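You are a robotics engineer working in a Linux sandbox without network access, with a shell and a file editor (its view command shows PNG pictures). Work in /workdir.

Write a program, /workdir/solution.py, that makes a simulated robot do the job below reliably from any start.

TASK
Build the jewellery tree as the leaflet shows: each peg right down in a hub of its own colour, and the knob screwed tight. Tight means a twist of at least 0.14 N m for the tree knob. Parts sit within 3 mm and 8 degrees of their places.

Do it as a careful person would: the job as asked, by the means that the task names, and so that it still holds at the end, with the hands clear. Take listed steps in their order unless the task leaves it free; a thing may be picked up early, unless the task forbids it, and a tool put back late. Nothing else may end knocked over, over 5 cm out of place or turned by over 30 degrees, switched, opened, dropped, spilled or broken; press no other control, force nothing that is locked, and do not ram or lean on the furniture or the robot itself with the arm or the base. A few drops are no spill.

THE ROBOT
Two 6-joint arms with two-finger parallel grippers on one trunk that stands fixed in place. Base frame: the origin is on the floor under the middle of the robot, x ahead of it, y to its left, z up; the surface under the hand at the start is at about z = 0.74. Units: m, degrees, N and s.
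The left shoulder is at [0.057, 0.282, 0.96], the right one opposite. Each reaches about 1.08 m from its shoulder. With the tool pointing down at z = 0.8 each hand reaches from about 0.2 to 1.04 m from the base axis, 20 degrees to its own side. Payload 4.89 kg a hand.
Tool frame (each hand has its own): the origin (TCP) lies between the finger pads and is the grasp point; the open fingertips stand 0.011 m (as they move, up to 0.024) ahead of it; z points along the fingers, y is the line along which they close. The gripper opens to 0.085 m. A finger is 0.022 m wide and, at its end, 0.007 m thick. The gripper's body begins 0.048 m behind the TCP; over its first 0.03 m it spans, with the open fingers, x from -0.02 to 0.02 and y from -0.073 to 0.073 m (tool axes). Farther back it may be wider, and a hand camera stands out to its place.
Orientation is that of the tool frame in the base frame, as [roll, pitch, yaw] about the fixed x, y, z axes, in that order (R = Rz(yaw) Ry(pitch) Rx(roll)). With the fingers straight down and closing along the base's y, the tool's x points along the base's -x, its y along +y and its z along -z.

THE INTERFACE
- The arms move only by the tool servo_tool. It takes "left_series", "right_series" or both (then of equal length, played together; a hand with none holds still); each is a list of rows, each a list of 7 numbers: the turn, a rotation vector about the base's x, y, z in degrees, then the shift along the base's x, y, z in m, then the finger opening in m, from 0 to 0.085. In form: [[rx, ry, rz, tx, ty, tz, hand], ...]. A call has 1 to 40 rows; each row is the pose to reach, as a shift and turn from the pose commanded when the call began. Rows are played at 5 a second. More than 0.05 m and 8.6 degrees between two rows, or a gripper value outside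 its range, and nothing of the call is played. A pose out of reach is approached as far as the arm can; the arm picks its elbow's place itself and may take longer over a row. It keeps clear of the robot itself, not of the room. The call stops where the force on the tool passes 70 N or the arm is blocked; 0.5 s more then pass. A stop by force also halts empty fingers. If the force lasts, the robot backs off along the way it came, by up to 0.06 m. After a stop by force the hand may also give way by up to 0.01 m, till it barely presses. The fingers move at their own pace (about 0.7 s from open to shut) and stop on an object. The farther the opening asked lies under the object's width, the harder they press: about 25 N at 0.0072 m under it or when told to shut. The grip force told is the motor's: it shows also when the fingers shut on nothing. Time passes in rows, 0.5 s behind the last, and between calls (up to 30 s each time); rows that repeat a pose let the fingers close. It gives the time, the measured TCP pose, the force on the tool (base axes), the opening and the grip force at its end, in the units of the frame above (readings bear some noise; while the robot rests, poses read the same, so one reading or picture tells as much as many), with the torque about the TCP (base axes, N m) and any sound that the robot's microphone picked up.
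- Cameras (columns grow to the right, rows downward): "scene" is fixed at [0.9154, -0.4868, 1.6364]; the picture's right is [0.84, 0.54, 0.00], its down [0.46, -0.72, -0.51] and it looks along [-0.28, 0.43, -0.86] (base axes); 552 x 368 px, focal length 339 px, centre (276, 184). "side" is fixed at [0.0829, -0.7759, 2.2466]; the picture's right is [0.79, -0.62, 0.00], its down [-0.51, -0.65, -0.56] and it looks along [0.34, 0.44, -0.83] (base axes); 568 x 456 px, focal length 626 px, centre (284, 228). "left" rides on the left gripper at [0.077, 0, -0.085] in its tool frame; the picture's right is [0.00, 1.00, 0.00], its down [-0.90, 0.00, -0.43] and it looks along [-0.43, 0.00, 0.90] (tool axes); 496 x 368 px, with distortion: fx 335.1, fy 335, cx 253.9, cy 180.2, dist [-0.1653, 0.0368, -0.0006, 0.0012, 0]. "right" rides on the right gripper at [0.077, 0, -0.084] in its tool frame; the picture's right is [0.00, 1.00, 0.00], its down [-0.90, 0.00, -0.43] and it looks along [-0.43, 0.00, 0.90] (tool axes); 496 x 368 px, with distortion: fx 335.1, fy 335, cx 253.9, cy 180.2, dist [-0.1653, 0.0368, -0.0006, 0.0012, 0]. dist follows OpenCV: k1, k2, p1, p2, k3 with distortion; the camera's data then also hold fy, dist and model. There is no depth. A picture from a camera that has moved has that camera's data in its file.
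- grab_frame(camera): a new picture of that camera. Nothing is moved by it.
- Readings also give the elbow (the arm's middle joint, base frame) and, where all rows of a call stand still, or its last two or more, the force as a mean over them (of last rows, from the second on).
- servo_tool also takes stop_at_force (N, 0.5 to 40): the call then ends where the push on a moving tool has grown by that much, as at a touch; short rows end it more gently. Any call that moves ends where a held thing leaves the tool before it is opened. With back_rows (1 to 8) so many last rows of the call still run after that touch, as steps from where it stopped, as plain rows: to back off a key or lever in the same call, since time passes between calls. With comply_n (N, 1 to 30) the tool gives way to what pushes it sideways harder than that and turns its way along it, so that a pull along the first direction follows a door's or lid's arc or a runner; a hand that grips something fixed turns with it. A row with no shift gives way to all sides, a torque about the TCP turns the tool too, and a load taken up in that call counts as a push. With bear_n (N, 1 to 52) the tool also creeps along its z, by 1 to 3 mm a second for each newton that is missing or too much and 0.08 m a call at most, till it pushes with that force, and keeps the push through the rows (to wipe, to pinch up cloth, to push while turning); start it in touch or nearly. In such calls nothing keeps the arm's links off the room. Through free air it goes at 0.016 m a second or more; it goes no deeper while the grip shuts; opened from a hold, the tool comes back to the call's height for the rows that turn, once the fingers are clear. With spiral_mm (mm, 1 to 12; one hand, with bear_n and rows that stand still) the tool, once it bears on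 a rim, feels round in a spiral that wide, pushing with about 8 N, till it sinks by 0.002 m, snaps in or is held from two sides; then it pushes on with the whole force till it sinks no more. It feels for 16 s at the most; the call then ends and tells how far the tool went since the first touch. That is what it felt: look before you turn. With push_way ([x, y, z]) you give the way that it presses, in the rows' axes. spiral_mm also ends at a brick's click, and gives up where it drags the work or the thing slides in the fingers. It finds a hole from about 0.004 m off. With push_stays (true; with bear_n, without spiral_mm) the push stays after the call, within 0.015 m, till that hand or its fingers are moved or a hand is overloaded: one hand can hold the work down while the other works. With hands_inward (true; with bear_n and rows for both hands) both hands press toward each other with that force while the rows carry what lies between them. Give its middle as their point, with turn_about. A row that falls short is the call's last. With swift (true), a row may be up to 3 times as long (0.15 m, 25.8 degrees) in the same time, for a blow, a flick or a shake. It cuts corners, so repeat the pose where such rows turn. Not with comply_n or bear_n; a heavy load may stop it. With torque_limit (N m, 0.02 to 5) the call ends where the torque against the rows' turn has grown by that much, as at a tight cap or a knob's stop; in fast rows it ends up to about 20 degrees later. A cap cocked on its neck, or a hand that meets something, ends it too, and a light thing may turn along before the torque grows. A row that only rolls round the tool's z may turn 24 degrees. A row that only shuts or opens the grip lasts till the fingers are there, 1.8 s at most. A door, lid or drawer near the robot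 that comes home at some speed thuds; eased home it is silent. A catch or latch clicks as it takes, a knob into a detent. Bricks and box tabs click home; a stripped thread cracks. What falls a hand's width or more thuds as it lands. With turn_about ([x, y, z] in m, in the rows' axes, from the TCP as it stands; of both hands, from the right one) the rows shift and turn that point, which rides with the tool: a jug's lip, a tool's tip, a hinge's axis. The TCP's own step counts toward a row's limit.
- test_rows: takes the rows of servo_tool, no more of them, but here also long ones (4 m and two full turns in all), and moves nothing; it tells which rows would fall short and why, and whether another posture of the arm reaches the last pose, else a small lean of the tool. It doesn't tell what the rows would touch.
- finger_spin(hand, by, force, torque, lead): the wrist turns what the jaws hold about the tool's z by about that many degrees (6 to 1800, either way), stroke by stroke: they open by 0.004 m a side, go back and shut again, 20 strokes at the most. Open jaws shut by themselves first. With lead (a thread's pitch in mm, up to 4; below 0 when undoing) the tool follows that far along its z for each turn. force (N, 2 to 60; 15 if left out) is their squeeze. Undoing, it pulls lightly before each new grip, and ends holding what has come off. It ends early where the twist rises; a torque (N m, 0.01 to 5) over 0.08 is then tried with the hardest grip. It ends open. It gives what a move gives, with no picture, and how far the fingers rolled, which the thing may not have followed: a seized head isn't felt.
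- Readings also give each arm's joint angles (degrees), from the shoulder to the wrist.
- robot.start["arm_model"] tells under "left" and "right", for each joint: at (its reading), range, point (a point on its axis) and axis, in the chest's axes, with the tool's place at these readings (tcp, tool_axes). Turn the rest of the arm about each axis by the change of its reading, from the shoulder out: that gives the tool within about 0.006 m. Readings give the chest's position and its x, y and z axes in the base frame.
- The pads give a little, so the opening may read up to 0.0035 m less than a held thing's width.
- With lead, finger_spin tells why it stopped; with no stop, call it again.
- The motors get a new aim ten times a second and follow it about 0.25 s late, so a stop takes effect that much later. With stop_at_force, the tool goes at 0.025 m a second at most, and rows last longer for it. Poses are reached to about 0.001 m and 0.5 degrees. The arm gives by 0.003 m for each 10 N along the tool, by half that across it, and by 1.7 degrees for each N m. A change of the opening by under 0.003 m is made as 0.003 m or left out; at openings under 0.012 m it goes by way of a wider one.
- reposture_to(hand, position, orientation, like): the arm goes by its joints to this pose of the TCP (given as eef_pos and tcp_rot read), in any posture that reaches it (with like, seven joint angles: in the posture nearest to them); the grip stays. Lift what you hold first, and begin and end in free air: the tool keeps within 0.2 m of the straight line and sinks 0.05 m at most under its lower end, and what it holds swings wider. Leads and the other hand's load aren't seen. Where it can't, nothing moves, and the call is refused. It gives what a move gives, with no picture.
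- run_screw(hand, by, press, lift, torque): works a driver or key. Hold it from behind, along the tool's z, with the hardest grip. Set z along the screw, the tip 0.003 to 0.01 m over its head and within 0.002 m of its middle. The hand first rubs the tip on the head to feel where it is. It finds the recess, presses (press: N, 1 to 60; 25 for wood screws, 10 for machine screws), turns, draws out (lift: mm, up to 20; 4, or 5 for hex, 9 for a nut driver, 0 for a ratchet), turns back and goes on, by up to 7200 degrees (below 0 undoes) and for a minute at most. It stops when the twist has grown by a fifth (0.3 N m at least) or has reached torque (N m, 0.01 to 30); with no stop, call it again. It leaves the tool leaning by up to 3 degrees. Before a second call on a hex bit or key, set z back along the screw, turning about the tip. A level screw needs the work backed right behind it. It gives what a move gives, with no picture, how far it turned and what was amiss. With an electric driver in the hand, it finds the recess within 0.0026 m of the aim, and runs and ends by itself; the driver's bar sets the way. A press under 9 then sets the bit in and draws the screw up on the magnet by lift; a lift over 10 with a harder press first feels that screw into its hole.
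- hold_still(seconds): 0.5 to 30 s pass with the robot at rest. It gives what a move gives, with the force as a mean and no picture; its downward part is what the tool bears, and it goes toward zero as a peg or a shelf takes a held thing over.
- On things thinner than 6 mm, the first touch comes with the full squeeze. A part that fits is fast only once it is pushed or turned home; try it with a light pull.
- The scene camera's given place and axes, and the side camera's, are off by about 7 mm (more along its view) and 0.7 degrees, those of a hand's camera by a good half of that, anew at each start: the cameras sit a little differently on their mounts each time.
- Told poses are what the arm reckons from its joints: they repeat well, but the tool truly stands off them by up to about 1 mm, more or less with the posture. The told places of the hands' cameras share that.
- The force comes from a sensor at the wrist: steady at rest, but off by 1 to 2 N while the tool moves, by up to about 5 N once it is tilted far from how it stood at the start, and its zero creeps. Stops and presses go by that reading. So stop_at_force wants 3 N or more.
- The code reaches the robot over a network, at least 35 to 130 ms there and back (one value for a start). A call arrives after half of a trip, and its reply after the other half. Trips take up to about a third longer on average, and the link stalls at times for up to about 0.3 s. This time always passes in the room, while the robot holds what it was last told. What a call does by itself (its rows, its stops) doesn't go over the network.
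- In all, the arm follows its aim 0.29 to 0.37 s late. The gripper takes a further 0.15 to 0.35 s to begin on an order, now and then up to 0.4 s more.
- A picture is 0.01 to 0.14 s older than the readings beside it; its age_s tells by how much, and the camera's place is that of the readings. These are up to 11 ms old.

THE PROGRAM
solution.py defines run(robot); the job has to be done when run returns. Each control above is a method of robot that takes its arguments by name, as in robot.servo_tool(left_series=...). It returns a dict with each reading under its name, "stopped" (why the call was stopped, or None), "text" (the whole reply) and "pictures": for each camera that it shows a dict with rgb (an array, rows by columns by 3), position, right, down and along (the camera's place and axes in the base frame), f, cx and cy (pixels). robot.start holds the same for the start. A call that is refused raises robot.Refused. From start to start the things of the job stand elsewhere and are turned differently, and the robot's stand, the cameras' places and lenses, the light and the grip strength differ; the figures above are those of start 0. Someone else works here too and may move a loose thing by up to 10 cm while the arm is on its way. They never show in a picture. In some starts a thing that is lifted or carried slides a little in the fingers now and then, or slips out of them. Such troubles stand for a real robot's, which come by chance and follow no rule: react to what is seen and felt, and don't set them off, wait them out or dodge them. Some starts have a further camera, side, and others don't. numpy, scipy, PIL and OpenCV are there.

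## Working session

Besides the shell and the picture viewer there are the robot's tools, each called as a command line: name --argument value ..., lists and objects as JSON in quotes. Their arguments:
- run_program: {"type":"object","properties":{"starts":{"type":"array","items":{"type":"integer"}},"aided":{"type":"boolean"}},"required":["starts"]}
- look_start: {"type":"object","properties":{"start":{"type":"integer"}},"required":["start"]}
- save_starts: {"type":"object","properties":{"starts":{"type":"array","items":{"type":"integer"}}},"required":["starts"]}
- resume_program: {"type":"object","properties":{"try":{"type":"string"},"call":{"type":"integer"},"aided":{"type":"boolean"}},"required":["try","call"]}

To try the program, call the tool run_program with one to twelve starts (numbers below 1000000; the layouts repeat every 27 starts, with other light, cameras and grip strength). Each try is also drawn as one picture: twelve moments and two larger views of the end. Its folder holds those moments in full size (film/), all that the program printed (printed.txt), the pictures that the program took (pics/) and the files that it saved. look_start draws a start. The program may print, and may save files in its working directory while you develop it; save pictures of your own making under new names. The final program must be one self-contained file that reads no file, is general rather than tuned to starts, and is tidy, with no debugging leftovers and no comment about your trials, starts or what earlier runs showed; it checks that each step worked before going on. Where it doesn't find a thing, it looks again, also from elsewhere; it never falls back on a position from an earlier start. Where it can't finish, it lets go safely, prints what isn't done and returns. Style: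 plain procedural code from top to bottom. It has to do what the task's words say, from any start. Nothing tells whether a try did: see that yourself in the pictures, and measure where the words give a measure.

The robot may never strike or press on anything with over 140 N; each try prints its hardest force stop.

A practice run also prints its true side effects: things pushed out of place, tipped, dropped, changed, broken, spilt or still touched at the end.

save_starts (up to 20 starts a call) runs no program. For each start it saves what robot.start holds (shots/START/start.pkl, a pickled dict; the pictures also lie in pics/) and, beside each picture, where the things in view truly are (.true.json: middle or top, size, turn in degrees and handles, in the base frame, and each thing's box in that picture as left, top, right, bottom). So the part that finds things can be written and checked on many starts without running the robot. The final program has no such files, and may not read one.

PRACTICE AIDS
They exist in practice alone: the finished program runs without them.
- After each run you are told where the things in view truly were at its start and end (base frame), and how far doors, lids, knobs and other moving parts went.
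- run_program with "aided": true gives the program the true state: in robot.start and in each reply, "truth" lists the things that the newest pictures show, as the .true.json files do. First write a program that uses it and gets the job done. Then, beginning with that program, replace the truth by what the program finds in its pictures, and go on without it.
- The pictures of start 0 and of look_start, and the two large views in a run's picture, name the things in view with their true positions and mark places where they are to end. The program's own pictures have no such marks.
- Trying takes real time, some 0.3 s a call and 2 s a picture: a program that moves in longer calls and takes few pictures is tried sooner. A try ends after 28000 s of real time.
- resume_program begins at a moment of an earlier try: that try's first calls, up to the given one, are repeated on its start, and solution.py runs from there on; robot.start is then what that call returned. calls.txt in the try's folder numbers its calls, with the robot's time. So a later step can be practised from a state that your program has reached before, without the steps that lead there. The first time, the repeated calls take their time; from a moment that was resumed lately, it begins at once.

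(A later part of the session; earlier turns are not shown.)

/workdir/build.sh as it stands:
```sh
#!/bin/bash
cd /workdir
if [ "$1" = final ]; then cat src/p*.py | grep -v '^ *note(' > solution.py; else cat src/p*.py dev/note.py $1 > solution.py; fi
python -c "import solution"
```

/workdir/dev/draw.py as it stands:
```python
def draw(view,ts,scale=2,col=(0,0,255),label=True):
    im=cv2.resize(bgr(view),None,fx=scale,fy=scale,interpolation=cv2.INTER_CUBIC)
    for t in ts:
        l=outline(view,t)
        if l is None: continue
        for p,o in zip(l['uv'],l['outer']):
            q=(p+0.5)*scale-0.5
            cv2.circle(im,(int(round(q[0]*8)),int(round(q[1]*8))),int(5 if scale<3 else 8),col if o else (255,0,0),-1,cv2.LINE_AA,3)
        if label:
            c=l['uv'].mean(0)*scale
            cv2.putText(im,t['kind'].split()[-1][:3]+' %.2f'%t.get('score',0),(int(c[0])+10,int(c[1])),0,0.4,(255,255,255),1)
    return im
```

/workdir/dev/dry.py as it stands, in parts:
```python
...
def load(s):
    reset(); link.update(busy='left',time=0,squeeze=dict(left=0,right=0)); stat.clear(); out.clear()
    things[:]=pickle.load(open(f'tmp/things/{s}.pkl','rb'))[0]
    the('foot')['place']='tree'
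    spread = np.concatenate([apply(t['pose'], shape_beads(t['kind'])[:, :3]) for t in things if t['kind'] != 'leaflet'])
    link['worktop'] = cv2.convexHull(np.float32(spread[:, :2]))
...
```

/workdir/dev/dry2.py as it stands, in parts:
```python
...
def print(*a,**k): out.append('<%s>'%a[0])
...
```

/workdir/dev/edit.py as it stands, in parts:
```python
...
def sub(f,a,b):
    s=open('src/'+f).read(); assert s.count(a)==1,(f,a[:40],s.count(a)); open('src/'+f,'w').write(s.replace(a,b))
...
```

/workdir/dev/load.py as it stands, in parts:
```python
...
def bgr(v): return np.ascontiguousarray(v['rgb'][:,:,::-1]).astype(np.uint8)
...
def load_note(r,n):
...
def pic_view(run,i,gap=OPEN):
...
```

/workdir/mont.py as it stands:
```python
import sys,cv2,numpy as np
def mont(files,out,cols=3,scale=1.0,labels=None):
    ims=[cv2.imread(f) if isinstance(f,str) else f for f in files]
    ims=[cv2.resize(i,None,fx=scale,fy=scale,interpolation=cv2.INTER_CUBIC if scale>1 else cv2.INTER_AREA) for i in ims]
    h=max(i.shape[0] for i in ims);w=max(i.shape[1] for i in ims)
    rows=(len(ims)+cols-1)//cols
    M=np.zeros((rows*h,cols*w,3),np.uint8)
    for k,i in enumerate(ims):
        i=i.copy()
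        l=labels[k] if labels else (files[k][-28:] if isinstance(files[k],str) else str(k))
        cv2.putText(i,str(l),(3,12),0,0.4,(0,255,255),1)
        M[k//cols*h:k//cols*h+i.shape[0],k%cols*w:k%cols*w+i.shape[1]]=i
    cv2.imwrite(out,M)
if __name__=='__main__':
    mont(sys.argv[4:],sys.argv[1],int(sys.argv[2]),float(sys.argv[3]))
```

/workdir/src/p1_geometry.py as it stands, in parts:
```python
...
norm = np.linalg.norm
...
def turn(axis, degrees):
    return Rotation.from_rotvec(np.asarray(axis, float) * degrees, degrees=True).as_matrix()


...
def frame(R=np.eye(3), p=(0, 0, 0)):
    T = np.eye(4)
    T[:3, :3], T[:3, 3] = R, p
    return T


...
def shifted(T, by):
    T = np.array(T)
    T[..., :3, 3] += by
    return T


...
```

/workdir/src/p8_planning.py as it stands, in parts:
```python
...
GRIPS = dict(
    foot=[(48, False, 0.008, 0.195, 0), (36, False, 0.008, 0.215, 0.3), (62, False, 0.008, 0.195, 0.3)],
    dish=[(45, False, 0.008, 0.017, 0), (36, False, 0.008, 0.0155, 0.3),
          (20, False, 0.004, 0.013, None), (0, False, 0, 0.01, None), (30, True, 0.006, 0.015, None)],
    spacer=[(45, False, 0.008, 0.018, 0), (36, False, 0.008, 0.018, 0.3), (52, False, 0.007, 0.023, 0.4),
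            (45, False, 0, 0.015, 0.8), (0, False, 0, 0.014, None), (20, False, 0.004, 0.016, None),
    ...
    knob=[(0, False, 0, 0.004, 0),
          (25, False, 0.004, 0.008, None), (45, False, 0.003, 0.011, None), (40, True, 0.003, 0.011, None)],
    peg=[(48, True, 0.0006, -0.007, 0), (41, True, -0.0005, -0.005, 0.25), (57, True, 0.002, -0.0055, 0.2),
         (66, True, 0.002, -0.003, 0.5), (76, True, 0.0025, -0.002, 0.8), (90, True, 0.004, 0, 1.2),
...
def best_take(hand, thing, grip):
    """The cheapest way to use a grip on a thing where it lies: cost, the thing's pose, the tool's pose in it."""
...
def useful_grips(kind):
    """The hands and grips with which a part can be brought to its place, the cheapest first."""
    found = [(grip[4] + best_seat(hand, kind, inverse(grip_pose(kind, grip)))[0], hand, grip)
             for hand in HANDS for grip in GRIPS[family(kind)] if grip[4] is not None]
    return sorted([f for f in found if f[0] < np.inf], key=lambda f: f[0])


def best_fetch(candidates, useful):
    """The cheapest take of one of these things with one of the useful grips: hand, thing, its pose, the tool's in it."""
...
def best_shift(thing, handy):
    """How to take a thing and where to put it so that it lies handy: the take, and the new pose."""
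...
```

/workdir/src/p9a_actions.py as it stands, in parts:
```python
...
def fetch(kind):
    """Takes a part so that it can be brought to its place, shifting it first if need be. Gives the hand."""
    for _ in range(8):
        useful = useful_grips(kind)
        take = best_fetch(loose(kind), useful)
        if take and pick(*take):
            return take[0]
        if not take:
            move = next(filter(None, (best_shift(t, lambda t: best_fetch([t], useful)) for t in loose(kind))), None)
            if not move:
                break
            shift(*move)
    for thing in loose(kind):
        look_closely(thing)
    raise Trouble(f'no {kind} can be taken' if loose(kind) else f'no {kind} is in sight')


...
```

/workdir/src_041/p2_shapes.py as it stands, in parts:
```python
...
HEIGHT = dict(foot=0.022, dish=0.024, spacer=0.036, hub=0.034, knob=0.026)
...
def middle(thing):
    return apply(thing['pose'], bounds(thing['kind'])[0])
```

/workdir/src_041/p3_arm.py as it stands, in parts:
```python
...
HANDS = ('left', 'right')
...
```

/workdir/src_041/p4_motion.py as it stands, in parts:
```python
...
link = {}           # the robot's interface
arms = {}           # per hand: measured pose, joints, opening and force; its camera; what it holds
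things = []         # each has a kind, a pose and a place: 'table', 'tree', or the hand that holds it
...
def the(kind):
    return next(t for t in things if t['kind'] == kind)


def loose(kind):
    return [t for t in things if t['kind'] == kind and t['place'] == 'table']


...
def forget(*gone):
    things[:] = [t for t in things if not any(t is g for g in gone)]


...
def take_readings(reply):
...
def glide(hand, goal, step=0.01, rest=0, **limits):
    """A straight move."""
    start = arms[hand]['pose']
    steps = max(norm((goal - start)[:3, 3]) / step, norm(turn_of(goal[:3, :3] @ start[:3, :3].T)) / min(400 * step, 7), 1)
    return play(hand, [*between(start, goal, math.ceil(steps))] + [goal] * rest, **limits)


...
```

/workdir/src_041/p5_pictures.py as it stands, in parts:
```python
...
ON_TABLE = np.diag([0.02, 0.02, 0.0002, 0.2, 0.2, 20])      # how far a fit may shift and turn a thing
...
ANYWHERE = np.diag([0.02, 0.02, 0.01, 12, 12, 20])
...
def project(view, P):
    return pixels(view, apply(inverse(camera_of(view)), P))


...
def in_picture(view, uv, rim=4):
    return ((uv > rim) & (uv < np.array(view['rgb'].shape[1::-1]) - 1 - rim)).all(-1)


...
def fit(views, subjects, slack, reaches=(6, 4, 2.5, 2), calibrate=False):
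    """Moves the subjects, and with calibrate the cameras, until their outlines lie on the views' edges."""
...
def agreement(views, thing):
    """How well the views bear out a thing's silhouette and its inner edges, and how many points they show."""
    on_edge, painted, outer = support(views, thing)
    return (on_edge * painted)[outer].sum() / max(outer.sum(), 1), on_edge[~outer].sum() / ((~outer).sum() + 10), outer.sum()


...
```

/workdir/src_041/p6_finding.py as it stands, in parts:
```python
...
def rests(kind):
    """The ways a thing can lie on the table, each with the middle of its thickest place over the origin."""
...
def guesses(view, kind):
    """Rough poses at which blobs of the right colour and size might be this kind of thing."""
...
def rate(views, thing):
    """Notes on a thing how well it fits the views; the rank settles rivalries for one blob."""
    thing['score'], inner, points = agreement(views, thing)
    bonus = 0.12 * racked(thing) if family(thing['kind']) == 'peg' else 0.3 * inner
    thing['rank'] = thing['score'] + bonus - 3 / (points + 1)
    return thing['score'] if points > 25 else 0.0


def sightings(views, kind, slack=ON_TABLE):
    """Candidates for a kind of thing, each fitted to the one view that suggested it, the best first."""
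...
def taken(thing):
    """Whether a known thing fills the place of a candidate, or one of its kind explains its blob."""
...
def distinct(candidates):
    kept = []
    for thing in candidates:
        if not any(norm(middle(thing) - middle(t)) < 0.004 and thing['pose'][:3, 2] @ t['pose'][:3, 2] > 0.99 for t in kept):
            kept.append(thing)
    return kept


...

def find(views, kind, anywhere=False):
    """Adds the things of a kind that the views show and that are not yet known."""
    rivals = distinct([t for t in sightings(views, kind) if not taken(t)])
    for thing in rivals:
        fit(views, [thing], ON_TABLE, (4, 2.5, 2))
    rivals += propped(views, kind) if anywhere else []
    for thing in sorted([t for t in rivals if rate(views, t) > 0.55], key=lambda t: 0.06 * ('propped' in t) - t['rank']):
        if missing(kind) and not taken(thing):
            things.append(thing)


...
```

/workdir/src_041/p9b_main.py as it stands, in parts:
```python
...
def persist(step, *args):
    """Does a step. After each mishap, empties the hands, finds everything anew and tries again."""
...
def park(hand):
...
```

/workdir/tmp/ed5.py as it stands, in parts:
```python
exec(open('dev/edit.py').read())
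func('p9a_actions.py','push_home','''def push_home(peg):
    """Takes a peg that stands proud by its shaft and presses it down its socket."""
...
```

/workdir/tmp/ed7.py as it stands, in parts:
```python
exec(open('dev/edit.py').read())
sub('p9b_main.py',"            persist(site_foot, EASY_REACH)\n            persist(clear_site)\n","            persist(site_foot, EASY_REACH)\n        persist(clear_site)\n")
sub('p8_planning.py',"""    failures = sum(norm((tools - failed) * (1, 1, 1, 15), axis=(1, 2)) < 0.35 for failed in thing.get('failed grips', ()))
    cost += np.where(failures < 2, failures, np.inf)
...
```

View /workdir/runs/042_start141/film.png

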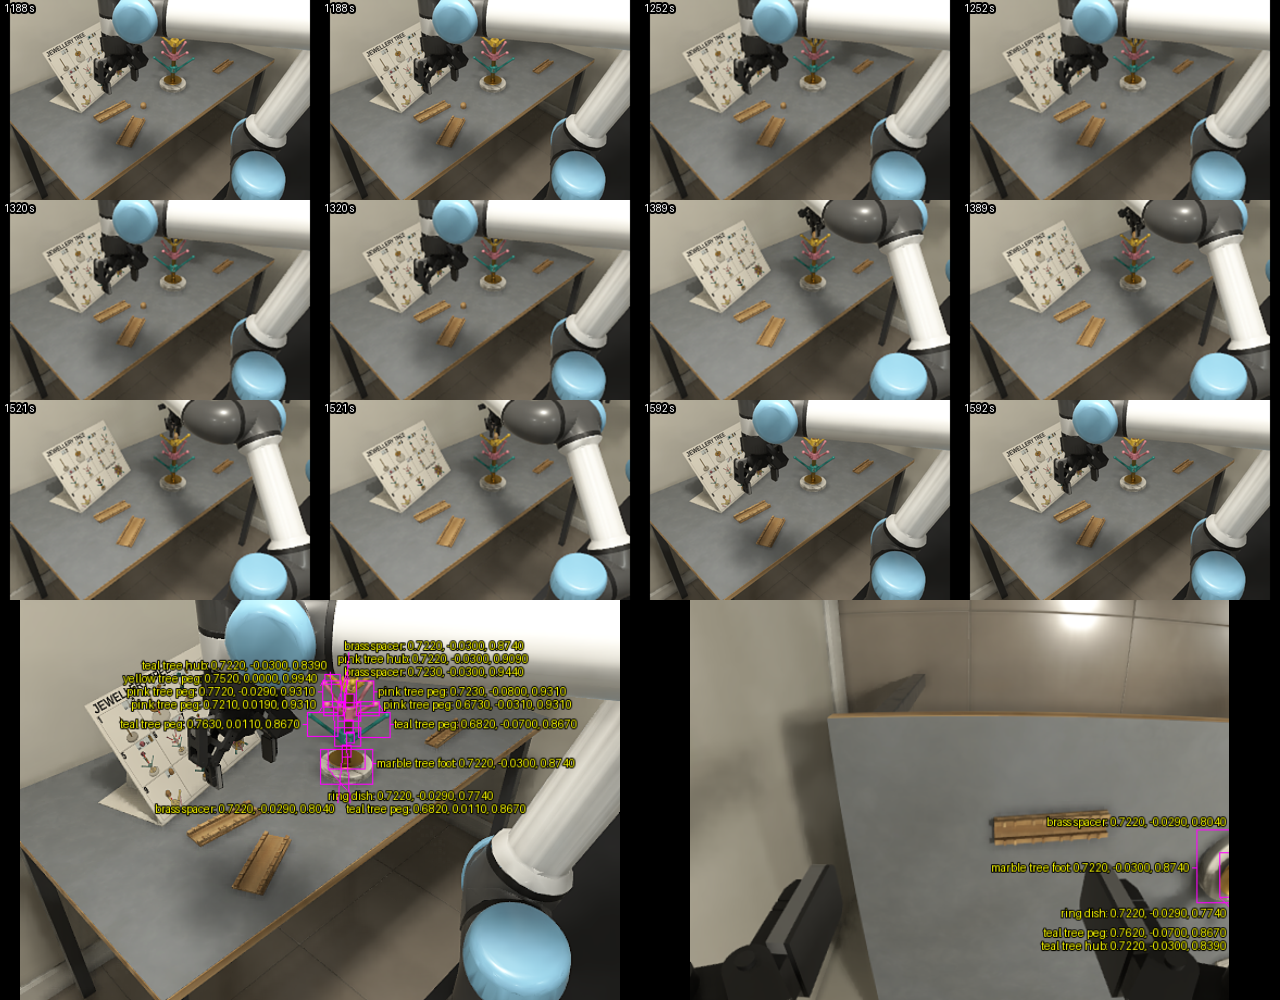

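```bash
cd /workdir && cat > dev/e43.py <<'EOF'


def resume(robot, name):
    link.update(robot=robot, busy='right')
    T, M, link['worktop'] = _pk.load(open(f'/workdir/tmp/{name}.pkl', 'rb'))
    things[:] = T
    for hand in HANDS:
        arms[hand] = {'hand': hand, 'held': None, 'opening': robot.start[hand + '_finger_gap'], 'mount error': M[hand]}
    take_readings(robot.start)
_st = start_thread; _n = [0]
def start_thread(hand, seat):
    _n[0] += 1
    if _n[0] <= 2:
        glide(hand, shifted(arms[hand]['pose'], (0.004, 0.002, 0)))
        ok = _st(hand, shifted(seat, (0.004, 0.002, 0)))
        print('mis-aimed: caught', ok)
        return ok or _n[0] == 2
    return _st(hand, seat)
def run(robot):
    resume(robot, 's141')
    persist(look_at_tree)
    try: persist(check_knob); print('done')
    except Trouble as e: print('stopped', e)
    park(link['busy'])
EOF
./build.sh dev/e43.py
```

```text
(no output)
```

resume_program --try "034_start141" --call 649

```text
start 141: the program ran to its end; ended at 1936 s after 348 calls; force stops 0; side effects: none; picture: runs/043_start141/film.png
truly, at the start (base frame, m): marble tree foot middle [0.719, -0.024, 0.874], turned 88.0 degrees; ring dish middle [0.569, 0.038, 0.752], turned 110.0 degrees; brass spacer middle [0.765, -0.167, 0.758], turned -94.0 degrees; teal tree peg middle [0.575, 0.413, 0.759], turned -62.0 degrees; teal tree peg middle [0.596, 0.373, 0.759], turned -62.0 degrees; teal tree peg middle [0.614, 0.338, 0.759], turned -62.0 degrees; teal tree peg middle [0.634, 0.299, 0.759], turned -62.0 degrees; teal tree hub middle [0.66, -0.202, 0.757], turned -135.0 degrees; brass spacer middle [0.761, 0.127, 0.758], turned 33.0 degrees; pink tree peg middle [0.764, 0.395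, 0.759], turned -92.0 degrees; pink tree peg middle [0.763, 0.353, 0.759], turned -92.0 degrees; pink tree peg middle [0.761, 0.309, 0.759], turned -92.0 degrees; pink tree peg middle [0.76, 0.267, 0.759], turned -92.0 degrees; pink tree hub middle [0.851, -0.236, 0.757], turned -101.0 degrees; brass spacer middle [0.533, -0.084, 0.758], turned -5.0 degrees; yellow tree peg middle [0.635, -0.304, 0.759], turned -86.0 degrees
truly, at the end (base frame, m): marble tree foot middle [0.719, -0.024, 0.874], turned 89.0 degrees; ring dish middle [0.719, -0.023, 0.774], turned 19.0 degrees; brass spacer middle [0.719, -0.024, 0.944], turned -37.0 degrees; teal tree peg middle [0.758, -0.067, 0.866], turned -118.0 degrees; teal tree peg middle [0.677, -0.062, 0.867], turned 151.0 degrees; teal tree peg middle [0.681, 0.018, 0.867], turned 10.0 degrees; teal tree peg middle [0.761, 0.015, 0.867], turned -63.0 degrees; teal tree hub middle [0.719, -0.024, 0.839], turned -93.0 degrees; brass spacer middle [0.719, -0.023, 0.804], turned -53.0 degrees; pink tree peg middle [0.769, -0.025, 0.93], turned -100.0 degrees; pink tree peg middle [0.718, -0.074, 0.93], turned -174.0 degrees; pink tree peg middle [0.669, -0.023, 0.931], turned 109.0 degrees; pink tree peg middle [0.72, 0.025, 0.931], turned 19.0 degrees; pink tree hub middle [0.719, -0.024, 0.909], turned -91.0 degrees; brass spacer middle [0.719, -0.024, 0.874], turned -93.0 degrees; yellow tree peg middle [0.749, 0.005, 0.994], turned -37.0 degrees
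mis-aimed: caught False
The knob caught; lining it up again.
mis-aimed: caught False
Mishap: the knob is gone from between the fingers.
The knob is not where it was; looking for it.
Mishap: no knob can be taken.
Mishap: no knob can be taken.
Mishap: the knob sits askew in the fingers.
Mishap: no knob can be taken.
Mishap: no knob can be taken.
Mishap: no knob can be taken.
The knob is not where it was; looking for it.
Mishap: no knob can be taken.
stopped too many mishaps in one step
```

```bash
cd /workdir && grep -a -v "^socket\|^register\|^square\|^tree\|^tier" runs/043_start141/log.txt | cut -c1-230 | tail -48; cat dev/see.py | head -20
```

```text
knob turned [-0.7 -0.4 1.6] [-0.08 -0.84 4.09] 
3.5:-0.2/0 knob pull -0.16 [0.14 0.15 0.16] 
CAUGHT knob #009
held knob 3 [0.211 -0.3182 -0.5429] [-0.02 -2.08 -0.01] 0.8844 #010
entry knob left 0 225 0.4389 3.573 
knob touch [-0.01 0.13 15.59] [0.23 -0.16 0.47] [24.3 45.5 41.3 85 90.9 -22.4] 
knob turned [-1.8 0.4 1.7] [1.22 -1.16 3.91] 
3.8:-0.3/0 knob pull -0.31 [0.23 0.21 0.31] 
spin [721.5 -22.2 1034] [0.12 0.06 0.37] 0 {'stopped': 'the grip shut on nothing', 'time_s': 1292.5, 'heard': 'thud', 'fingers rolled': 60.0, 'strokes': 1} 
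TROUBLE the knob is gone from between the fingers 1294 #012
survey ((knob 0.7867 [0.5824 -0.354 0.7605] 0.9978 True)) () #017
step knob 1344 #018
look knob [-3.12 2.6 -0.04] [-0.0101 0.0061 -0.3086] 0.4606 #019
look knob [7.93 1.28 0.33] [-0.4 0.03 -3.12] 0.5931 #020
survey ((knob 0.915 [0.5828 -0.3527 0.7535] 0.001021 False)) () #025
closely ((knob 0.6348 [0.5818 -0.355 0.7572])) #026
TROUBLE no knob can be taken 1434 #027
survey ((knob 0.8703 [0.5829 -0.3527 0.7535] 0.001039 False)) () #032
step knob 1487 #033
closely ((knob 0.6574 [0.5816 -0.3548 0.7574])) #034
TROUBLE no knob can be taken 1504 #035
survey () () #040
step knob 1556 #041
look knob [-1.43 2.47 -0.03] [-0.0009 -0.005 -0.067] 0.6635 #042
grip knob right False 0.0259 [-0.28 -1.29 1.32] 44.9 [0 0 26.96] [0 0 -1] #043
held knob 0.1 [-0.93 -2.24 0.55] [-0.19 -0.34 -6.31] 0.4994 #044
held knob 3 [-2.71 -2.2 -0.08] [-0.12 -10.88 -6.33] 0.5061 #045
TROUBLE the knob sits askew in the fingers 1580 #046
put knob [-0.0005 -0.0854 -0.3548] [0.1 -2 1.3] 
survey ((knob 0.9013 [0.5828 -0.3532 0.7535] 0.0009067 False)) () #051
step knob 1648 #052
closely ((knob 0.6741 [0.5826 -0.354 0.7552])) #053
TROUBLE no knob can be taken 1664 #054
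survey ((knob 0.8935 [0.5827 -0.3531 0.7535] 0.0008446 False)) () #059
step knob 1716 #060
closely ((knob 0.6665 [0.5828 -0.3542 0.7552])) #061
TROUBLE no knob can be taken 1732 #062
survey ((knob 0.9021 [0.5828 -0.3531 0.7535] 0.0008426 False)) () #067
step knob 1786 #068
closely ((knob 0.635 [0.5825 -0.3558 0.7573])) #069
TROUBLE no knob can be taken 1802 #070
survey () () #075
step knob 1855 #076
look knob [-2.67 0.94 0.02] [0.16 0.06 2.32] 0.6377 #077
survey ((knob 0.8842 [0.5828 -0.3531 0.7535] 0.0009484 False)) () #082
closely ((knob 0.6424 [0.5825 -0.3557 0.7582])) #083
TROUBLE no knob can be taken 1931 #084
TROUBLE too many mishaps in one step 1931 #085
exec(open('/workdir/dev/load.py').read())
# see.py run n1 n2 ... [-s scale] [-c crop] [-a]
a=sys.argv[1:]; opt=lambda k,d:(float(a.pop(a.index(k)+1)),a.remove(k))[0] if k in a else d
scale,size,cols=opt('-s',1),int(opt('-c',0)),int(opt('-n',3)); every='-a' in a and not a.remove('-a'); ims=[]
for n in a[1:]:
    run=a[0]
    if ':' in n: run,n=n.split(':')
    views,show=load_note(run,int(n))
    for v in views:
        ts=[t for t in things if t['kind'] in KIT] if every else show
        if size: im=crop(v,show,size,int(scale),**({'at':show[0]['pose'][:3,3]} if 'peg' in show[0]['kind'] else {}))
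        else: im=draw(v,ts,scale,label=False)
        cv2.putText(im,n,(3,14),0,0.5,(255,255,255),1); ims.append(im)
while len(ims)%cols and len(ims)>cols: ims.append(ims[0]*0)
cv2.imwrite('/workdir/tmp/a.png',np.vstack([np.hstack(ims[i:i+cols]) for i in range(0,len(ims),cols)]))
```

```bash
cd /workdir && cat > /tmp/v.py <<'EOF'
exec(open('/workdir/dev/load.py').read())
ims=[]
for n in (26,34,42,44):
    views,show=load_note('043',n)
    k=the('knob') if n!=44 else show[0]
    for v in views[:3]:
        c=project(v,middle(k)); im=cv2.getRectSubPix(bgr(v),(110,110),(float(c[0]),float(c[1]))); ims.append(cv2.resize(im,None,fx=3,fy=3,interpolation=cv2.INTER_CUBIC))
while len(ims)%4: ims.append(ims[0]*0)
cv2.imwrite('tmp/a.png',np.vstack([np.hstack(ims[i:i+4]) for i in range(0,len(ims),4)]))
EOF
python /tmp/v.py
```

```text
(no output)
```

View /workdir/tmp/a.png

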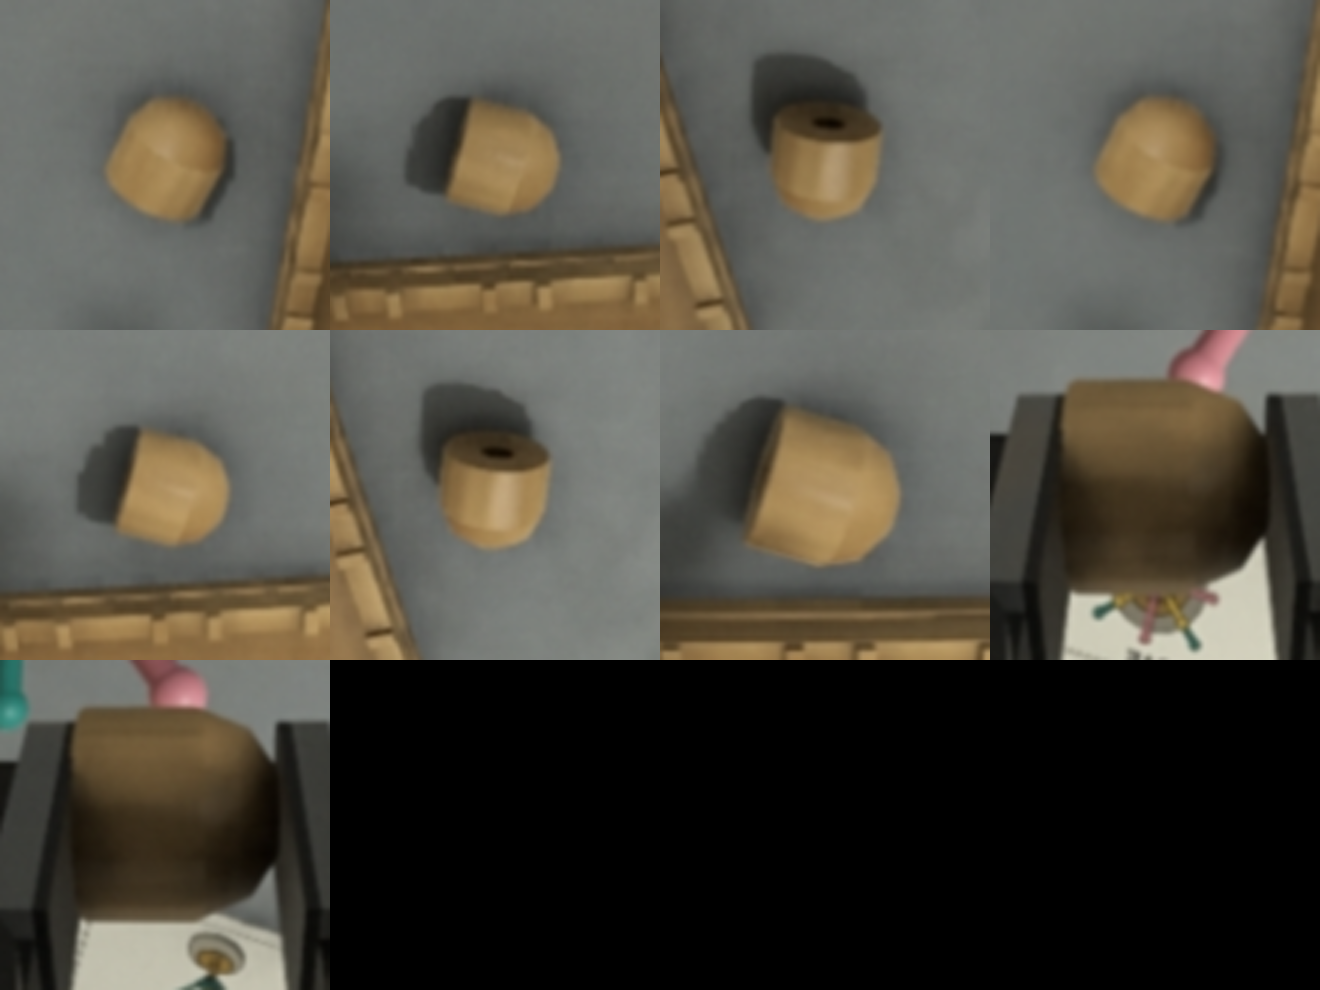

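```bash
cd /workdir && cat > /tmp/v.py <<'EOF'
exec(open('/workdir/dev/load.py').read())
views,_=load_note('043',25)
k=the('knob'); print(k['pose'][:3,2], middle(k), [(t['kind'],t['pose'][:2,3]) for t in things if 'rack' in t['kind']])
for h in HANDS:
    for g in GRIPS['knob']+[(90,False,0.008,0.01,None),(65,False,0.006,0.01,None),(60,True,0.006,0.01,None)]:
        t0=time.time(); print(h,g,best_take(h,k,g)[0],'%.3f'%(time.time()-t0))
for n in (26,34):
    views,_=load_note('043',n); forget(the('knob'))
    for v in views:
        print([(np.round(t['pose'][:3,2],1),round(t['score'],2), np.round(middle(t),3)) for t in guesses(v,'knob') if norm(middle(t)[:2]-(0.583,-0.353))<0.03])
    S=sightings(views,'knob'); print([(np.round(t['pose'][:3,2],1),round(t['score'],2),np.round(middle(t),3)) for t in S])
EOF
python /tmp/v.py; sed -n 60,212p src/p5_pictures.py
```

```text
[0.274 0.962 0.001] [ 0.583 -0.353  0.753] [('teal rack', array([0.604, 0.357])), ('pink rack', array([0.762, 0.332])), ('yellow rack', array([ 0.64 , -0.366]))]
left (0, False, 0, 0.004, 0) inf 0.001
left (25, False, 0.004, 0.008, None) inf 0.048
left (45, False, 0.003, 0.011, None) inf 0.034
left (40, True, 0.003, 0.011, None) inf 0.036
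left (90, False, 0.008, 0.01, None) 1.112964008572642 0.013
left (65, False, 0.006, 0.01, None) inf 0.025
left (60, True, 0.006, 0.01, None) inf 0.032
right (0, False, 0, 0.004, 0) inf 0.039
right (25, False, 0.004, 0.008, None) inf 0.035
right (45, False, 0.003, 0.011, None) inf 0.022
right (40, True, 0.003, 0.011, None) inf 0.031
right (90, False, 0.008, 0.01, None) 0.7512923537554232 0.012
right (65, False, 0.006, 0.01, None) inf 0.011
right (60, True, 0.006, 0.01, None) inf 0.013
[(array([-1. , -0.2,  0. ]), np.float32(0.3), array([ 0.582, -0.357,  0.753])), (array([0., 0., 1.]), np.float32(0.24), array([ 0.582, -0.357,  0.753]))]
[(array([-1.,  0.,  0.]), np.float32(0.3), array([ 0.581, -0.354,  0.753])), (array([0., 0., 1.]), np.float32(0.25), array([ 0.581, -0.354,  0.753]))]
[(array([ 0.8, -0.5,  0. ]), np.float32(0.28), array([ 0.582, -0.355,  0.753])), (array([0., 0., 1.]), np.float32(0.22), array([ 0.582, -0.355,  0.753]))]
[(array([-0.,  0.,  1.]), np.float64(0.72), array([ 0.582, -0.352,  0.753])), (array([ 0., -0.,  1.]), np.float64(0.69), array([ 0.584, -0.357,  0.753])), (array([0., 0., 1.]), np.float64(0.59), array([ 0.583, -0.352,  0.753])), (array([ 0.8, -0.5,  0. ]), np.float64(0.57), array([ 0.584, -0.357,  0.753])), (array([-1. , -0.2, -0. ]), np.float64(0.53), array([ 0.581, -0.356,  0.753])), (array([-1. ,  0.1, -0. ]), np.float64(0.46), array([ 0.578, -0.353,  0.753])), (array([0., 0., 1.]), np.float64(0.47), array([ 0.649, -0.438,  0.753])), (array([ 0.2, -1. , -0. ]), np.float64(0.46), array([ 0.639, -0.299,  0.753])), (array([0., 0., 1.]), np.float64(0.46), array([ 0.64 , -0.298,  0.753])), (array([0.2, 1. , 0. ]), np.float64(0.45), array([ 0.649, -0.44 ,  0.753]))]
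[(array([-1. , -0.3,  0. ]), np.float32(0.29), array([ 0.582, -0.357,  0.753])), (array([0., 0., 1.]), np.float32(0.24), array([ 0.582, -0.357,  0.753]))]
[(array([-1. , -0.1,  0. ]), np.float32(0.3), array([ 0.581, -0.354,  0.753])), (array([0., 0., 1.]), np.float32(0.24), array([ 0.581, -0.354,  0.753]))]
[(array([ 0.8, -0.5,  0. ]), np.float32(0.28), array([ 0.582, -0.355,  0.753])), (array([0., 0., 1.]), np.float32(0.23), array([ 0.582, -0.355,  0.753]))]
[(array([-0.,  0.,  1.]), np.float64(0.71), array([ 0.583, -0.353,  0.753])), (array([ 0., -0.,  1.]), np.float64(0.68), array([ 0.583, -0.357,  0.753])), (array([0., 0., 1.]), np.float64(0.58), array([ 0.583, -0.352,  0.753])), (array([ 0.8, -0.6,  0. ]), np.float64(0.55), array([ 0.584, -0.357,  0.753])), (array([ 0.2,  1. , -0. ]), np.float64(0.48), array([ 0.649, -0.437,  0.753]))]


def sample(image, uv):
    if image.ndim == 3:
        return np.stack([sample(image[..., k], uv) for k in range(image.shape[2])], -1)
    return map_coordinates(image, uv.reshape(-1, 2)[:, ::-1].T, order=1, mode='nearest').reshape(uv.shape[:-1])


def hidden(view, P, skip=None):
    """Which points lie behind the hand, the furniture or a known thing other than skip."""
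    eye = camera_of(view)[:3, 3]
    dirs, far = unit(P - eye), norm(P - eye, axis=1)
    behind = np.zeros(len(P), bool)
    screens = [(view['tool'], hand_shape(view['gap'])[6:], -0.001), (np.eye(4), furniture, 0)]
    for t in things:
        o = middle(t) - eye
        if t is not skip and ((o @ o - (dirs @ o) ** 2) < norm(bounds(t['kind'])[1]) ** 2).any():
            screens.append((t['pose'], shape(t['kind']), 0))
    for pose, solids, shrink in screens:
        behind |= ray_depth(solids, apply(inverse(pose), eye), dirs @ pose[:3, :3], shrink) < far - 0.001
    return behind


def outline(view, thing):
    """The edges of a thing that this view should show: points, pixels, outward normals, and which bound it."""
    solids, camera = shape(thing['kind']), camera_of(view)
    T = inverse(camera) @ thing['pose']
    eye = inverse(T)[:3, 3]
    P, tangent = contours(solids, eye)
    uv = pixels(view, apply(T, P))
    shown = in_picture(view, uv) & (ray_depth(solids, eye, unit(P - eye), 0.0001) > norm(P - eye, axis=1) - 0.001)
    if not shown.any():
        return None
    C, uv = apply(T, P[shown]), uv[shown]
    normal = unit(pixels(view, apply(T, (P + 1e-4 * tangent)[shown])) - uv)[:, ::-1] * (1, -1)
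    beside = rays(view, np.r_[uv + 2 * normal, uv - 2 * normal])
    ahead, back = np.isfinite(ray_depth(solids, eye, beside @ T[:3, :3])).reshape(2, -1)
    normal[ahead & ~back] *= -1
    free = ~hidden(view, apply(camera, beside * np.tile(norm(C, axis=1), 2)[:, None]), thing).reshape(2, -1).any(0)
    return dict(C=C[free], uv=uv[free], normal=normal[free], outer=(ahead != back)[free]) if free.any() else None


def find_edges(view, line, reach):
    """For each point of an outline: how many pixels off the nearest strong edge lies, and its strength."""
    steps = np.arange(-reach - 1, reach + 1.01, 0.25)
    along = line['normal'][:, ::-1] * (1, -1)
    across = line['uv'][:, None] + steps[:, None] * line['normal'][:, None]
    profile = sample(view['rgb'], np.array([across + k * along[:, None] for k in (-0.7, 0.7)])).mean(0)
    rise = profile[:, 6:] - profile[:, :-6]
    grey = rise.mean(2)
    power = np.sqrt(grey ** 2 + 2 * ((rise - grey[..., None]) ** 2).sum(2))
    before, here, after, steps = power[:, :-2], power[:, 1:-1], power[:, 2:], steps[4:-4]
    peaks = here * (here >= before) * (here > after)
    i, k = np.arange(len(here)), np.argmax(peaks * np.exp(-0.5 * (steps / reach) ** 2), 1)
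    fine = (before - after)[i, k] / np.minimum((before - 2 * here + after)[i, k], -1e-6)
    return steps[k] + 0.125 * fine.clip(-1, 1), peaks[i, k]


def fit(views, subjects, slack, reaches=(6, 4, 2.5, 2), calibrate=False):
    """Moves the subjects, and with calibrate the cameras, until their outlines lie on the views' edges."""
    starts = [(t['pose'], middle(t)) for t in subjects]
    first, count = slack.shape[1] * len(subjects), 6 * (len(HANDS) + len(views)) * calibrate
    z = np.zeros(first + count)
    if calibrate:
        z[first:] = np.r_[np.ravel([arms[h]['mount error'] / MOUNT_SLACK for h in HANDS]),
                          np.ravel([v['error'] / VIEW_SLACK for v in views])]
    for reach in reaches:
        slopes, offsets, weights = [np.zeros((0, len(z)))], [[]], [[]]
        for (i, view), (j, thing) in itertools.product(enumerate(views), enumerate(subjects)):
            line = outline(view, thing)
            if line is None:
                continue
            offset, strength = find_edges(view, line, reach)
            C, camera = line['C'], camera_of(view)
            G = np.stack([dot(pixels(view, C + 1e-5 * e) - line['uv'], line['normal']) for e in (X, Y, Z)], 1) / 1e-5
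            W, J = G @ camera[:3, :3].T, np.zeros((len(C), len(z)))
            lever = apply(camera, C) - middle(thing)
            J[:, j * slack.shape[1]:(j + 1) * slack.shape[1]] = np.c_[W, np.radians(np.cross(lever, W))] @ slack
            if calibrate:
                for k, size in ((HANDS.index(view['hand']), MOUNT_SLACK), (len(HANDS) + i, VIEW_SLACK)):
                    J[:, first + 6 * k:first + 6 * k + 6] = -np.c_[G, np.radians(np.cross(C, G))] * size
            slopes.append(J)
            offsets.append(offset)
            weights.append((strength / 14).clip(0, 1) ** 2)
        J, offset, weight = np.concatenate(slopes), np.concatenate(offsets), np.concatenate(weights)
        step = np.zeros_like(z)
        for scale in np.geomspace(reach, 0.25 * reach, 5):
            Jw = J.T * (weight / (1 + ((offset - J @ step) / scale) ** 2) ** 2 / (0.5 * reach) ** 2)
            step = np.linalg.solve(Jw @ J + np.eye(len(z)), Jw @ offset - z)
        z += step
        for thing, (pose, pivot), own in zip(subjects, starts, z[:first].reshape(len(subjects), -1)):
            thing['pose'] = shifted(nudge(slack @ own) @ shifted(pose, -pivot), pivot)
        if calibrate:
            for hand, own in zip(HANDS, z[first:].reshape(-1, 6)):
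                arms[hand]['mount error'] = own * MOUNT_SLACK
            for view, own in zip(views, z[first:].reshape(-1, 6)[len(HANDS):]):
                view['error'] = own * VIEW_SLACK


def support(views, thing):
    """For all points of a thing's outlines: whether it lies on an edge, has the right colour inside, and bounds it."""
    plane, least, most = PAINT[thing['kind'].split()[0]]
    brass = thing['kind'] in ('dish', 'spacer')         # it glints white in places, and in the hand it mirrors the room
    any_colour = plane == 'light' or brass and thing['place'] in HANDS
    rows = [np.zeros((0, 3))]
    for view in views:
        line = outline(view, thing)
        if line is None or not line['outer'].any():
            continue
        zoom = max(1, 0.2 / line['C'][:, 2].mean())
        offset, strength = find_edges(view, line, 1.75 * zoom)
        on_edge = (strength > 5) / (1 + (offset / (1.2 * zoom)) ** 4)
        inside, outside = (sample(view['planes'][plane], line['uv'] + k * zoom * line['normal']) for k in (-2.2, 2.2))
        level = np.percentile(inside[line['outer']], 60)
        inside = np.maximum(inside, level) if brass else inside
        painted = (inside - outside > 0.15 * level) * (least < level < most) | any_colour
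        rows.append(np.c_[on_edge, painted, line['outer']])
    on_edge, painted, outer = np.concatenate(rows).T
    return on_edge, painted, outer > 0


def agreement(views, thing):
    """How well the views bear out a thing's silhouette and its inner edges, and how many points they show."""
    on_edge, painted, outer = support(views, thing)
    return (on_edge * painted)[outer].sum() / max(outer.sum(), 1), on_edge[~outer].sum() / ((~outer).sum() + 10), outer.sum()


def evidence(views, thing):
    """The points that speak for a pose less those against it, and the share of the silhouette that is borne out."""
    on_edge, painted, outer = support(views, thing)
    bounding = (on_edge * (0.7 + 0.3 * painted))[outer]
    return (bounding - 0.5).sum() + 0.5 * (on_edge - 0.4)[~outer].sum(), bounding.sum() / (len(bounding) + 2)


def fit_well(views, thing, slack, enough=0.7):
    """Fits one thing from several beginnings and keeps the best, with a liking for small moves. Gives its score."""
    start, pivot, best = thing['pose'], middle(thing), (-np.inf, 0, None)
    beginnings = [(np.zeros(slack.shape[1]), reaches) for reaches in ((4, 2.5, 2), (8, 5, 3, 2), (14, 9, 6, 4, 2.5, 2))]
    scatter = np.random.default_rng(0).normal(size=(36, slack.shape[1]))
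    beginnings += [(z * (1 + k / 12), (12, 8, 5, 3, 2, 2)) for k, z in enumerate(scatter)]
    for k, (z, reaches) in enumerate(beginnings):
        if k % 6 == 3 and best[1] > enough:
            break
        thing['pose'] = shifted(nudge(slack @ z) @ shifted(start, -pivot), pivot)
        fit(views, [thing], slack, reaches)
        fit(views, [thing], 0.5 * slack, (2, 2))
        z = np.linalg.pinv(slack) @ np.r_[middle(thing) - pivot, turn_of(thing['pose'][:3, :3] @ start[:3, :3].T)]
        worth, score = evidence(views, thing)
        best = max(best, (worth - 2 * math.log1p(z @ z), score, thing['pose']), key=lambda b: b[0])
    thing['pose'] = best[2]
    return best[1]
```

```bash
cd /workdir && cat > /tmp/ed.py <<'EOF'
exec(open('dev/edit.py').read())
sub('p6_finding.py', '''def find(views, kind, anywhere=False):
    """Adds the things of a kind that the views show and that are not yet known."""
    rivals = distinct([t for t in sightings(views, kind) if not taken(t)])
''', '''def tumbled(knob):
    """The knob looks nearly round: all the ways in which it could lie on a candidate's spot."""
    (upright, _), (lying, _) = rests('knob')
    ways = [upright, upright @ frame(turn(Y, 180), HEIGHT['knob'] * Z)]
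    ways += [frame(turn(Z, yaw)) @ lying for yaw in range(0, 360, 30)]
    return [{**knob, 'pose': shifted(T, middle(knob) * (1, 1, 0))} for T in ways]


def find(views, kind, anywhere=False):
    """Adds the things of a kind that the views show and that are not yet known."""
    rivals = distinct([t for t in sightings(views, kind) if not taken(t)])
    if anywhere and kind == 'knob':
        rivals += [way for knob in rivals[:3] for way in tumbled(knob)]
''')
sub('p8_planning.py', '''          (25, False, 0.004, 0.008, None), (45, False, 0.003, 0.011, None), (40, True, 0.003, 0.011, None)],
''', '''          (25, False, 0.004, 0.008, None), (45, False, 0.003, 0.011, None), (40, True, 0.003, 0.011, None),
          (90, False, 0.007, 0.009, None), (135, False, 0.003, 0.012, None), (135, True, 0.003, 0.012, None)],
''')
sub('p9a_actions.py', '''            move = next(filter(None, (best_shift(t, lambda t: best_fetch([t], useful)) for t in loose(kind))), None)
''', '''            handy = lambda t: best_fetch([t], useful)
            aims = (handy, lambda t: best_shift(t, handy))          # in one shift, else in two
            move = next(filter(None, (best_shift(t, aim) for aim in aims for t in loose(kind))), None)
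''')
EOF
python /tmp/ed.py && grep -n "ON_TABLE =\|TILTED =\|ANYWHERE =" src/*.py; cat > /tmp/v.py <<'EOF'
exec(open('/workdir/dev/load.py').read())
for n in (17,25,26,34,40,53,61):
    views,_=load_note('043',n); forget(the('knob')); t0=time.time()
    find(views,'knob',anywhere=True); k=the('knob'); print(n,k['pose'][:3,2],middle(k),'%.2f'%k['score'],'propped' in k,'%.0fs'%(time.time()-t0))
useful=useful_grips('knob'); handy=lambda t: best_fetch([t], useful)
t0=time.time(); m=best_shift(k,lambda t: best_shift(t,handy)); print(m and (m[0][0],m[0][3][:3,2],m[1][:3,2:].T),time.time()-t0)
k['pose']=shifted(tumbled(k)[1]['pose'],(0,0,0)); print(k['pose'][:3,2])
t0=time.time(); m=best_shift(k,lambda t: best_shift(t,handy)); print(m and (m[0][0],m[0][3][:3,2],m[1][:3,2:].T),time.time()-t0)
EOF
python /tmp/v.py; ls runs/034_start141/pics | tail -70 | tr '\n' ' ' | cut -c1-900
```

```text
src/p5_pictures.py:7:ON_TABLE = np.diag([0.02, 0.02, 0.0002, 0.2, 0.2, 20])      # how far a fit may shift and turn a thing
src/p5_pictures.py:8:TILTED = np.diag([0.02, 0.02, 0.0002, 12, 12, 20])
src/p5_pictures.py:9:ANYWHERE = np.diag([0.02, 0.02, 0.01, 12, 12, 20])
17 [0.253 0.967 0.001] [ 0.583 -0.353  0.753] 0.91 False 6s
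25 [0.282 0.959 0.001] [ 0.583 -0.353  0.753] 0.91 False 6s
26 [0.222 0.975 0.   ] [ 0.583 -0.352  0.753] 0.84 False 4s
34 [0.219 0.976 0.   ] [ 0.583 -0.352  0.753] 0.87 False 4s
40 [0.277 0.961 0.001] [ 0.583 -0.353  0.754] 0.91 False 6s
53 [-0.079  0.997  0.   ] [ 0.583 -0.353  0.753] 0.87 False 4s
61 [-0.07   0.998  0.   ] [ 0.583 -0.353  0.753] 0.88 False 4s
('right', array([ 0.985, -0.174, -0.   ]), array([[ 1.   ,  0.   ,  0.   ],
       [ 0.547, -0.18 ,  0.753]])) 18.02886176109314
[ 0.  0. -1.]
('right', array([0.707, 0.   , 0.707]), array([[ 1.   ,  0.   ,  0.   ],
       [ 0.547, -0.18 ,  0.753]])) 18.65931272506714
789_left.json 789_left.png 791_left.json 791_left.png 793_left.json 793_left.png 795_left.json 795_left.png 798_right.json 798_right.png 800_right.json 800_right.png 802_right.json 802_right.png 804_right.json 804_right.png 806_right.json 806_right.png 810_right.json 810_right.png 813_right.json 813_right.png 816_right.json 816_right.png 819_right.json 819_right.png 846_left.json 846_left.png 849_left.json 849_left.png 875_right.json 875_right.png 878_right.json 878_right.png 905_left.json 905_left.png 907_left.json 907_left.png 909_left.json 909_left.png 911_left.json 911_left.png 913_left.json 913_left.png 916_right.json 916_right.png 918_right.json 918_right.png 920_right.json 920_right.png 922_right.json 922_right.png 924_right.json 924_right.png 927_right.json 927_right.png 931_right.json 931_right.png 934_right.json 934_right.png 937_right.json 937_right.png 959_left.json 959_left.
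```

```bash
cd /workdir && ls runs/034_start141/pics | grep png | awk -F_ '$1>1411' | sort -n | head -40 | tr '\n' ' '; cat > /tmp/v.py <<'EOF'
exec(open('/workdir/dev/load.py').read())
ids=sorted(int(f.split('/')[-1].split('_')[0]) for f in glob.glob('runs/034_start141/pics/*.png'))
ids=[i for i in ids if i>1412][:14]
load_note('043',25); forget(the('knob'))
views=[pic_view('034_start141',i) for i in ids]
print(ids,[round(v['tool'][2,3],2) for v in views])
for anywhere in (False,True):
    find(views,'knob',anywhere=anywhere); k=the('knob'); print(k['pose'][:3,2],middle(k),'%.2f'%k['score'],'propped' in k); forget(k)
EOF
python /tmp/v.py
```

```text
1413_left.png 1416_left.png 1437_left.png 1439_left.png 1441_left.png 1443_left.png 1445_left.png 1448_right.png 1450_right.png 1452_right.png 1454_right.png 1456_right.png 1459_right.png 1462_right.png 1465_right.png 1469_right.png 1472_left.png 1478_left.png 1480_left.png 1508_left.png 1510_left.png 1512_left.png 1514_left.png 1516_left.png 1518_left.png 1520_left.png 1523_right.png 1525_right.png 1528_right.png 1530_right.png 1532_right.png 1535_right.png 1538_right.png 1541_left.png 1543_left.png 1545_left.png 1547_left.png 1549_left.png 1551_left.png 1554_right.png [1413, 1416, 1437, 1439, 1441, 1443, 1445, 1448, 1450, 1452, 1454, 1456, 1459, 1462] [np.float64(1.07), np.float64(1.07), np.float64(1.09), np.float64(1.09), np.float64(1.08), np.float64(1.09), np.float64(1.08), np.float64(1.08), np.float64(1.08), np.float64(1.09), np.float64(1.08), np.float64(1.09), np.float64(1.07), np.float64(1.07)]
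[-0.001 -0.     1.   ] [0.69  0.209 0.753] 0.82 False
[-0. -0.  1.] [0.69  0.209 0.753] 0.82 False
```

```bash
cd /workdir && cat > /tmp/v.py <<'EOF'
exec(open('/workdir/dev/load.py').read())
ids=[1437, 1439, 1441, 1443, 1445, 1448, 1450, 1452, 1454, 1456,1472]
load_note('043',25); forget(the('knob'))
views=[pic_view('034_start141',i) for i in ids]
find(views[:10],'knob'); k=the('knob'); forget(k)
ims=[]
for v in views:
    c=project(v,middle(k))
    if in_picture(v,c[None])[0]:
        im=cv2.getRectSubPix(bgr(v),(70,70),(float(c[0]),float(c[1]))); ims.append(cv2.resize(im,None,fx=4,fy=4,interpolation=cv2.INTER_CUBIC))
while len(ims)%4: ims.append(ims[0]*0)
cv2.imwrite('tmp/a.png',np.vstack([np.hstack(ims[i:i+4]) for i in range(0,len(ims),4)]))
for t in tumbled(k)[:2]:
    fit(views[:10],[t],ON_TABLE,(4,2.5,2)); rate(views[:10],t); print(t['pose'][:3,2],agreement(views[:10],t),t['rank'])
    fit(views[:10],[t],ANYWHERE,(4,2.5,2)); rate(views[:10],t); print('  ',t['pose'][:3,2],middle(t),agreement(views[:10],t),t['rank'])
EOF
python /tmp/v.py
```

```text
[-0. -0.  1.] (np.float64(0.8207350125120683), np.float64(0.34905461841969104), np.int64(282)) 0.9148506913241947
   [-0.085  0.02   0.996] [0.69  0.209 0.755] (np.float64(0.9152518561014399), np.float64(0.3420915149902193), np.int64(282)) 1.0072786038847248
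[ 0. -0. -1.] (np.float64(0.6334220041698554), np.float64(0.20807980734452938), np.int64(228)) 0.6827455096919914
   [ 0.101 -0.029 -0.994] [0.691 0.209 0.745] (np.float64(0.9316424034513648), np.float64(0.4921664401387292), np.int64(238)) 1.0667400342377533
```

View /workdir/tmp/a.png

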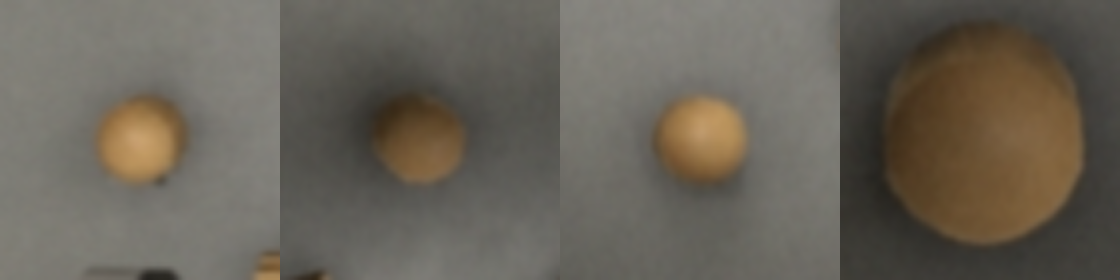

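```bash
cd /workdir && cat > /tmp/v.py <<'EOF'
exec(open('/workdir/dev/load.py').read())
allids=sorted(int(f.split('/')[-1].split('_')[0]) for f in glob.glob('runs/034_start141/pics/*.png'))
load_note('043',25); forget(the('knob'))
V={i:pic_view('034_start141',i) for i in allids if i>1500}
high=[i for i,v in V.items() if abs(v['tool'][2,3]-1.085)<0.004]
print(high)
ims=[]
for grp in (high[:10],high[-10:]):
    views=[V[i] for i in grp]
    for anywhere in (False,True):
        find(views,'knob',anywhere=anywhere)
        if not loose('knob'): print('none'); continue
        k=the('knob'); print(k['pose'][:3,2],middle(k),'%.2f'%k['score'],'propped' in k); forget(k)
    for v in views:
        c=project(v,middle(k))
        if in_picture(v,c[None])[0]:
            im=cv2.getRectSubPix(bgr(v),(70,70),(float(c[0]),float(c[1]))); ims.append(cv2.resize(im,None,fx=3,fy=3,interpolation=cv2.INTER_CUBIC))
while len(ims)%4: ims.append(ims[0]*0)
cv2.imwrite('tmp/a.png',np.vstack([np.hstack(ims[i:i+4]) for i in range(0,len(ims),4)]))
EOF
python /tmp/v.py
```

```text
[1508, 1510, 1512, 1514, 1516, 1518, 1520, 1523, 1525, 1528, 1530, 1532, 1543, 1545, 1547, 1549, 1551, 1554, 1556, 1558, 1560, 1562, 1573, 1575, 1577, 1579, 1581, 1584, 1586, 1588, 1590, 1593, 1604, 1606, 1608, 1610, 1612, 1615, 1617, 1619, 1621, 1623, 1636, 1638, 1640, 1642, 1644, 1647, 1649, 1651, 1653, 1655, 1681, 1683, 1685, 1687, 1689, 1692, 1694, 1696, 1698, 1700, 1715, 1717, 1759, 1761, 1763, 1765, 1767, 1770, 1772, 1774, 1776, 1778, 1787, 1789, 1791, 1793, 1795, 1798, 1800, 1802, 1804, 1806, 1816, 1818, 1820, 1822, 1824, 1827, 1829, 1831, 1833, 1835, 1844, 1846, 1848, 1850, 1852, 1855, 1857, 1859, 1861, 1863, 1872, 1874, 1876, 1878, 1880, 1883, 1885, 1887, 1889, 1891]
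[-0.552 -0.834 -0.   ] [0.957 0.062 0.753] 0.56 False
[0.464 0.078 0.882] [0.96  0.067 0.759] 0.68 True
[-0.65 -0.76  0.  ] [0.863 0.101 0.754] 0.69 False
[-0.643 -0.766  0.   ] [0.863 0.101 0.754] 0.70 False
```

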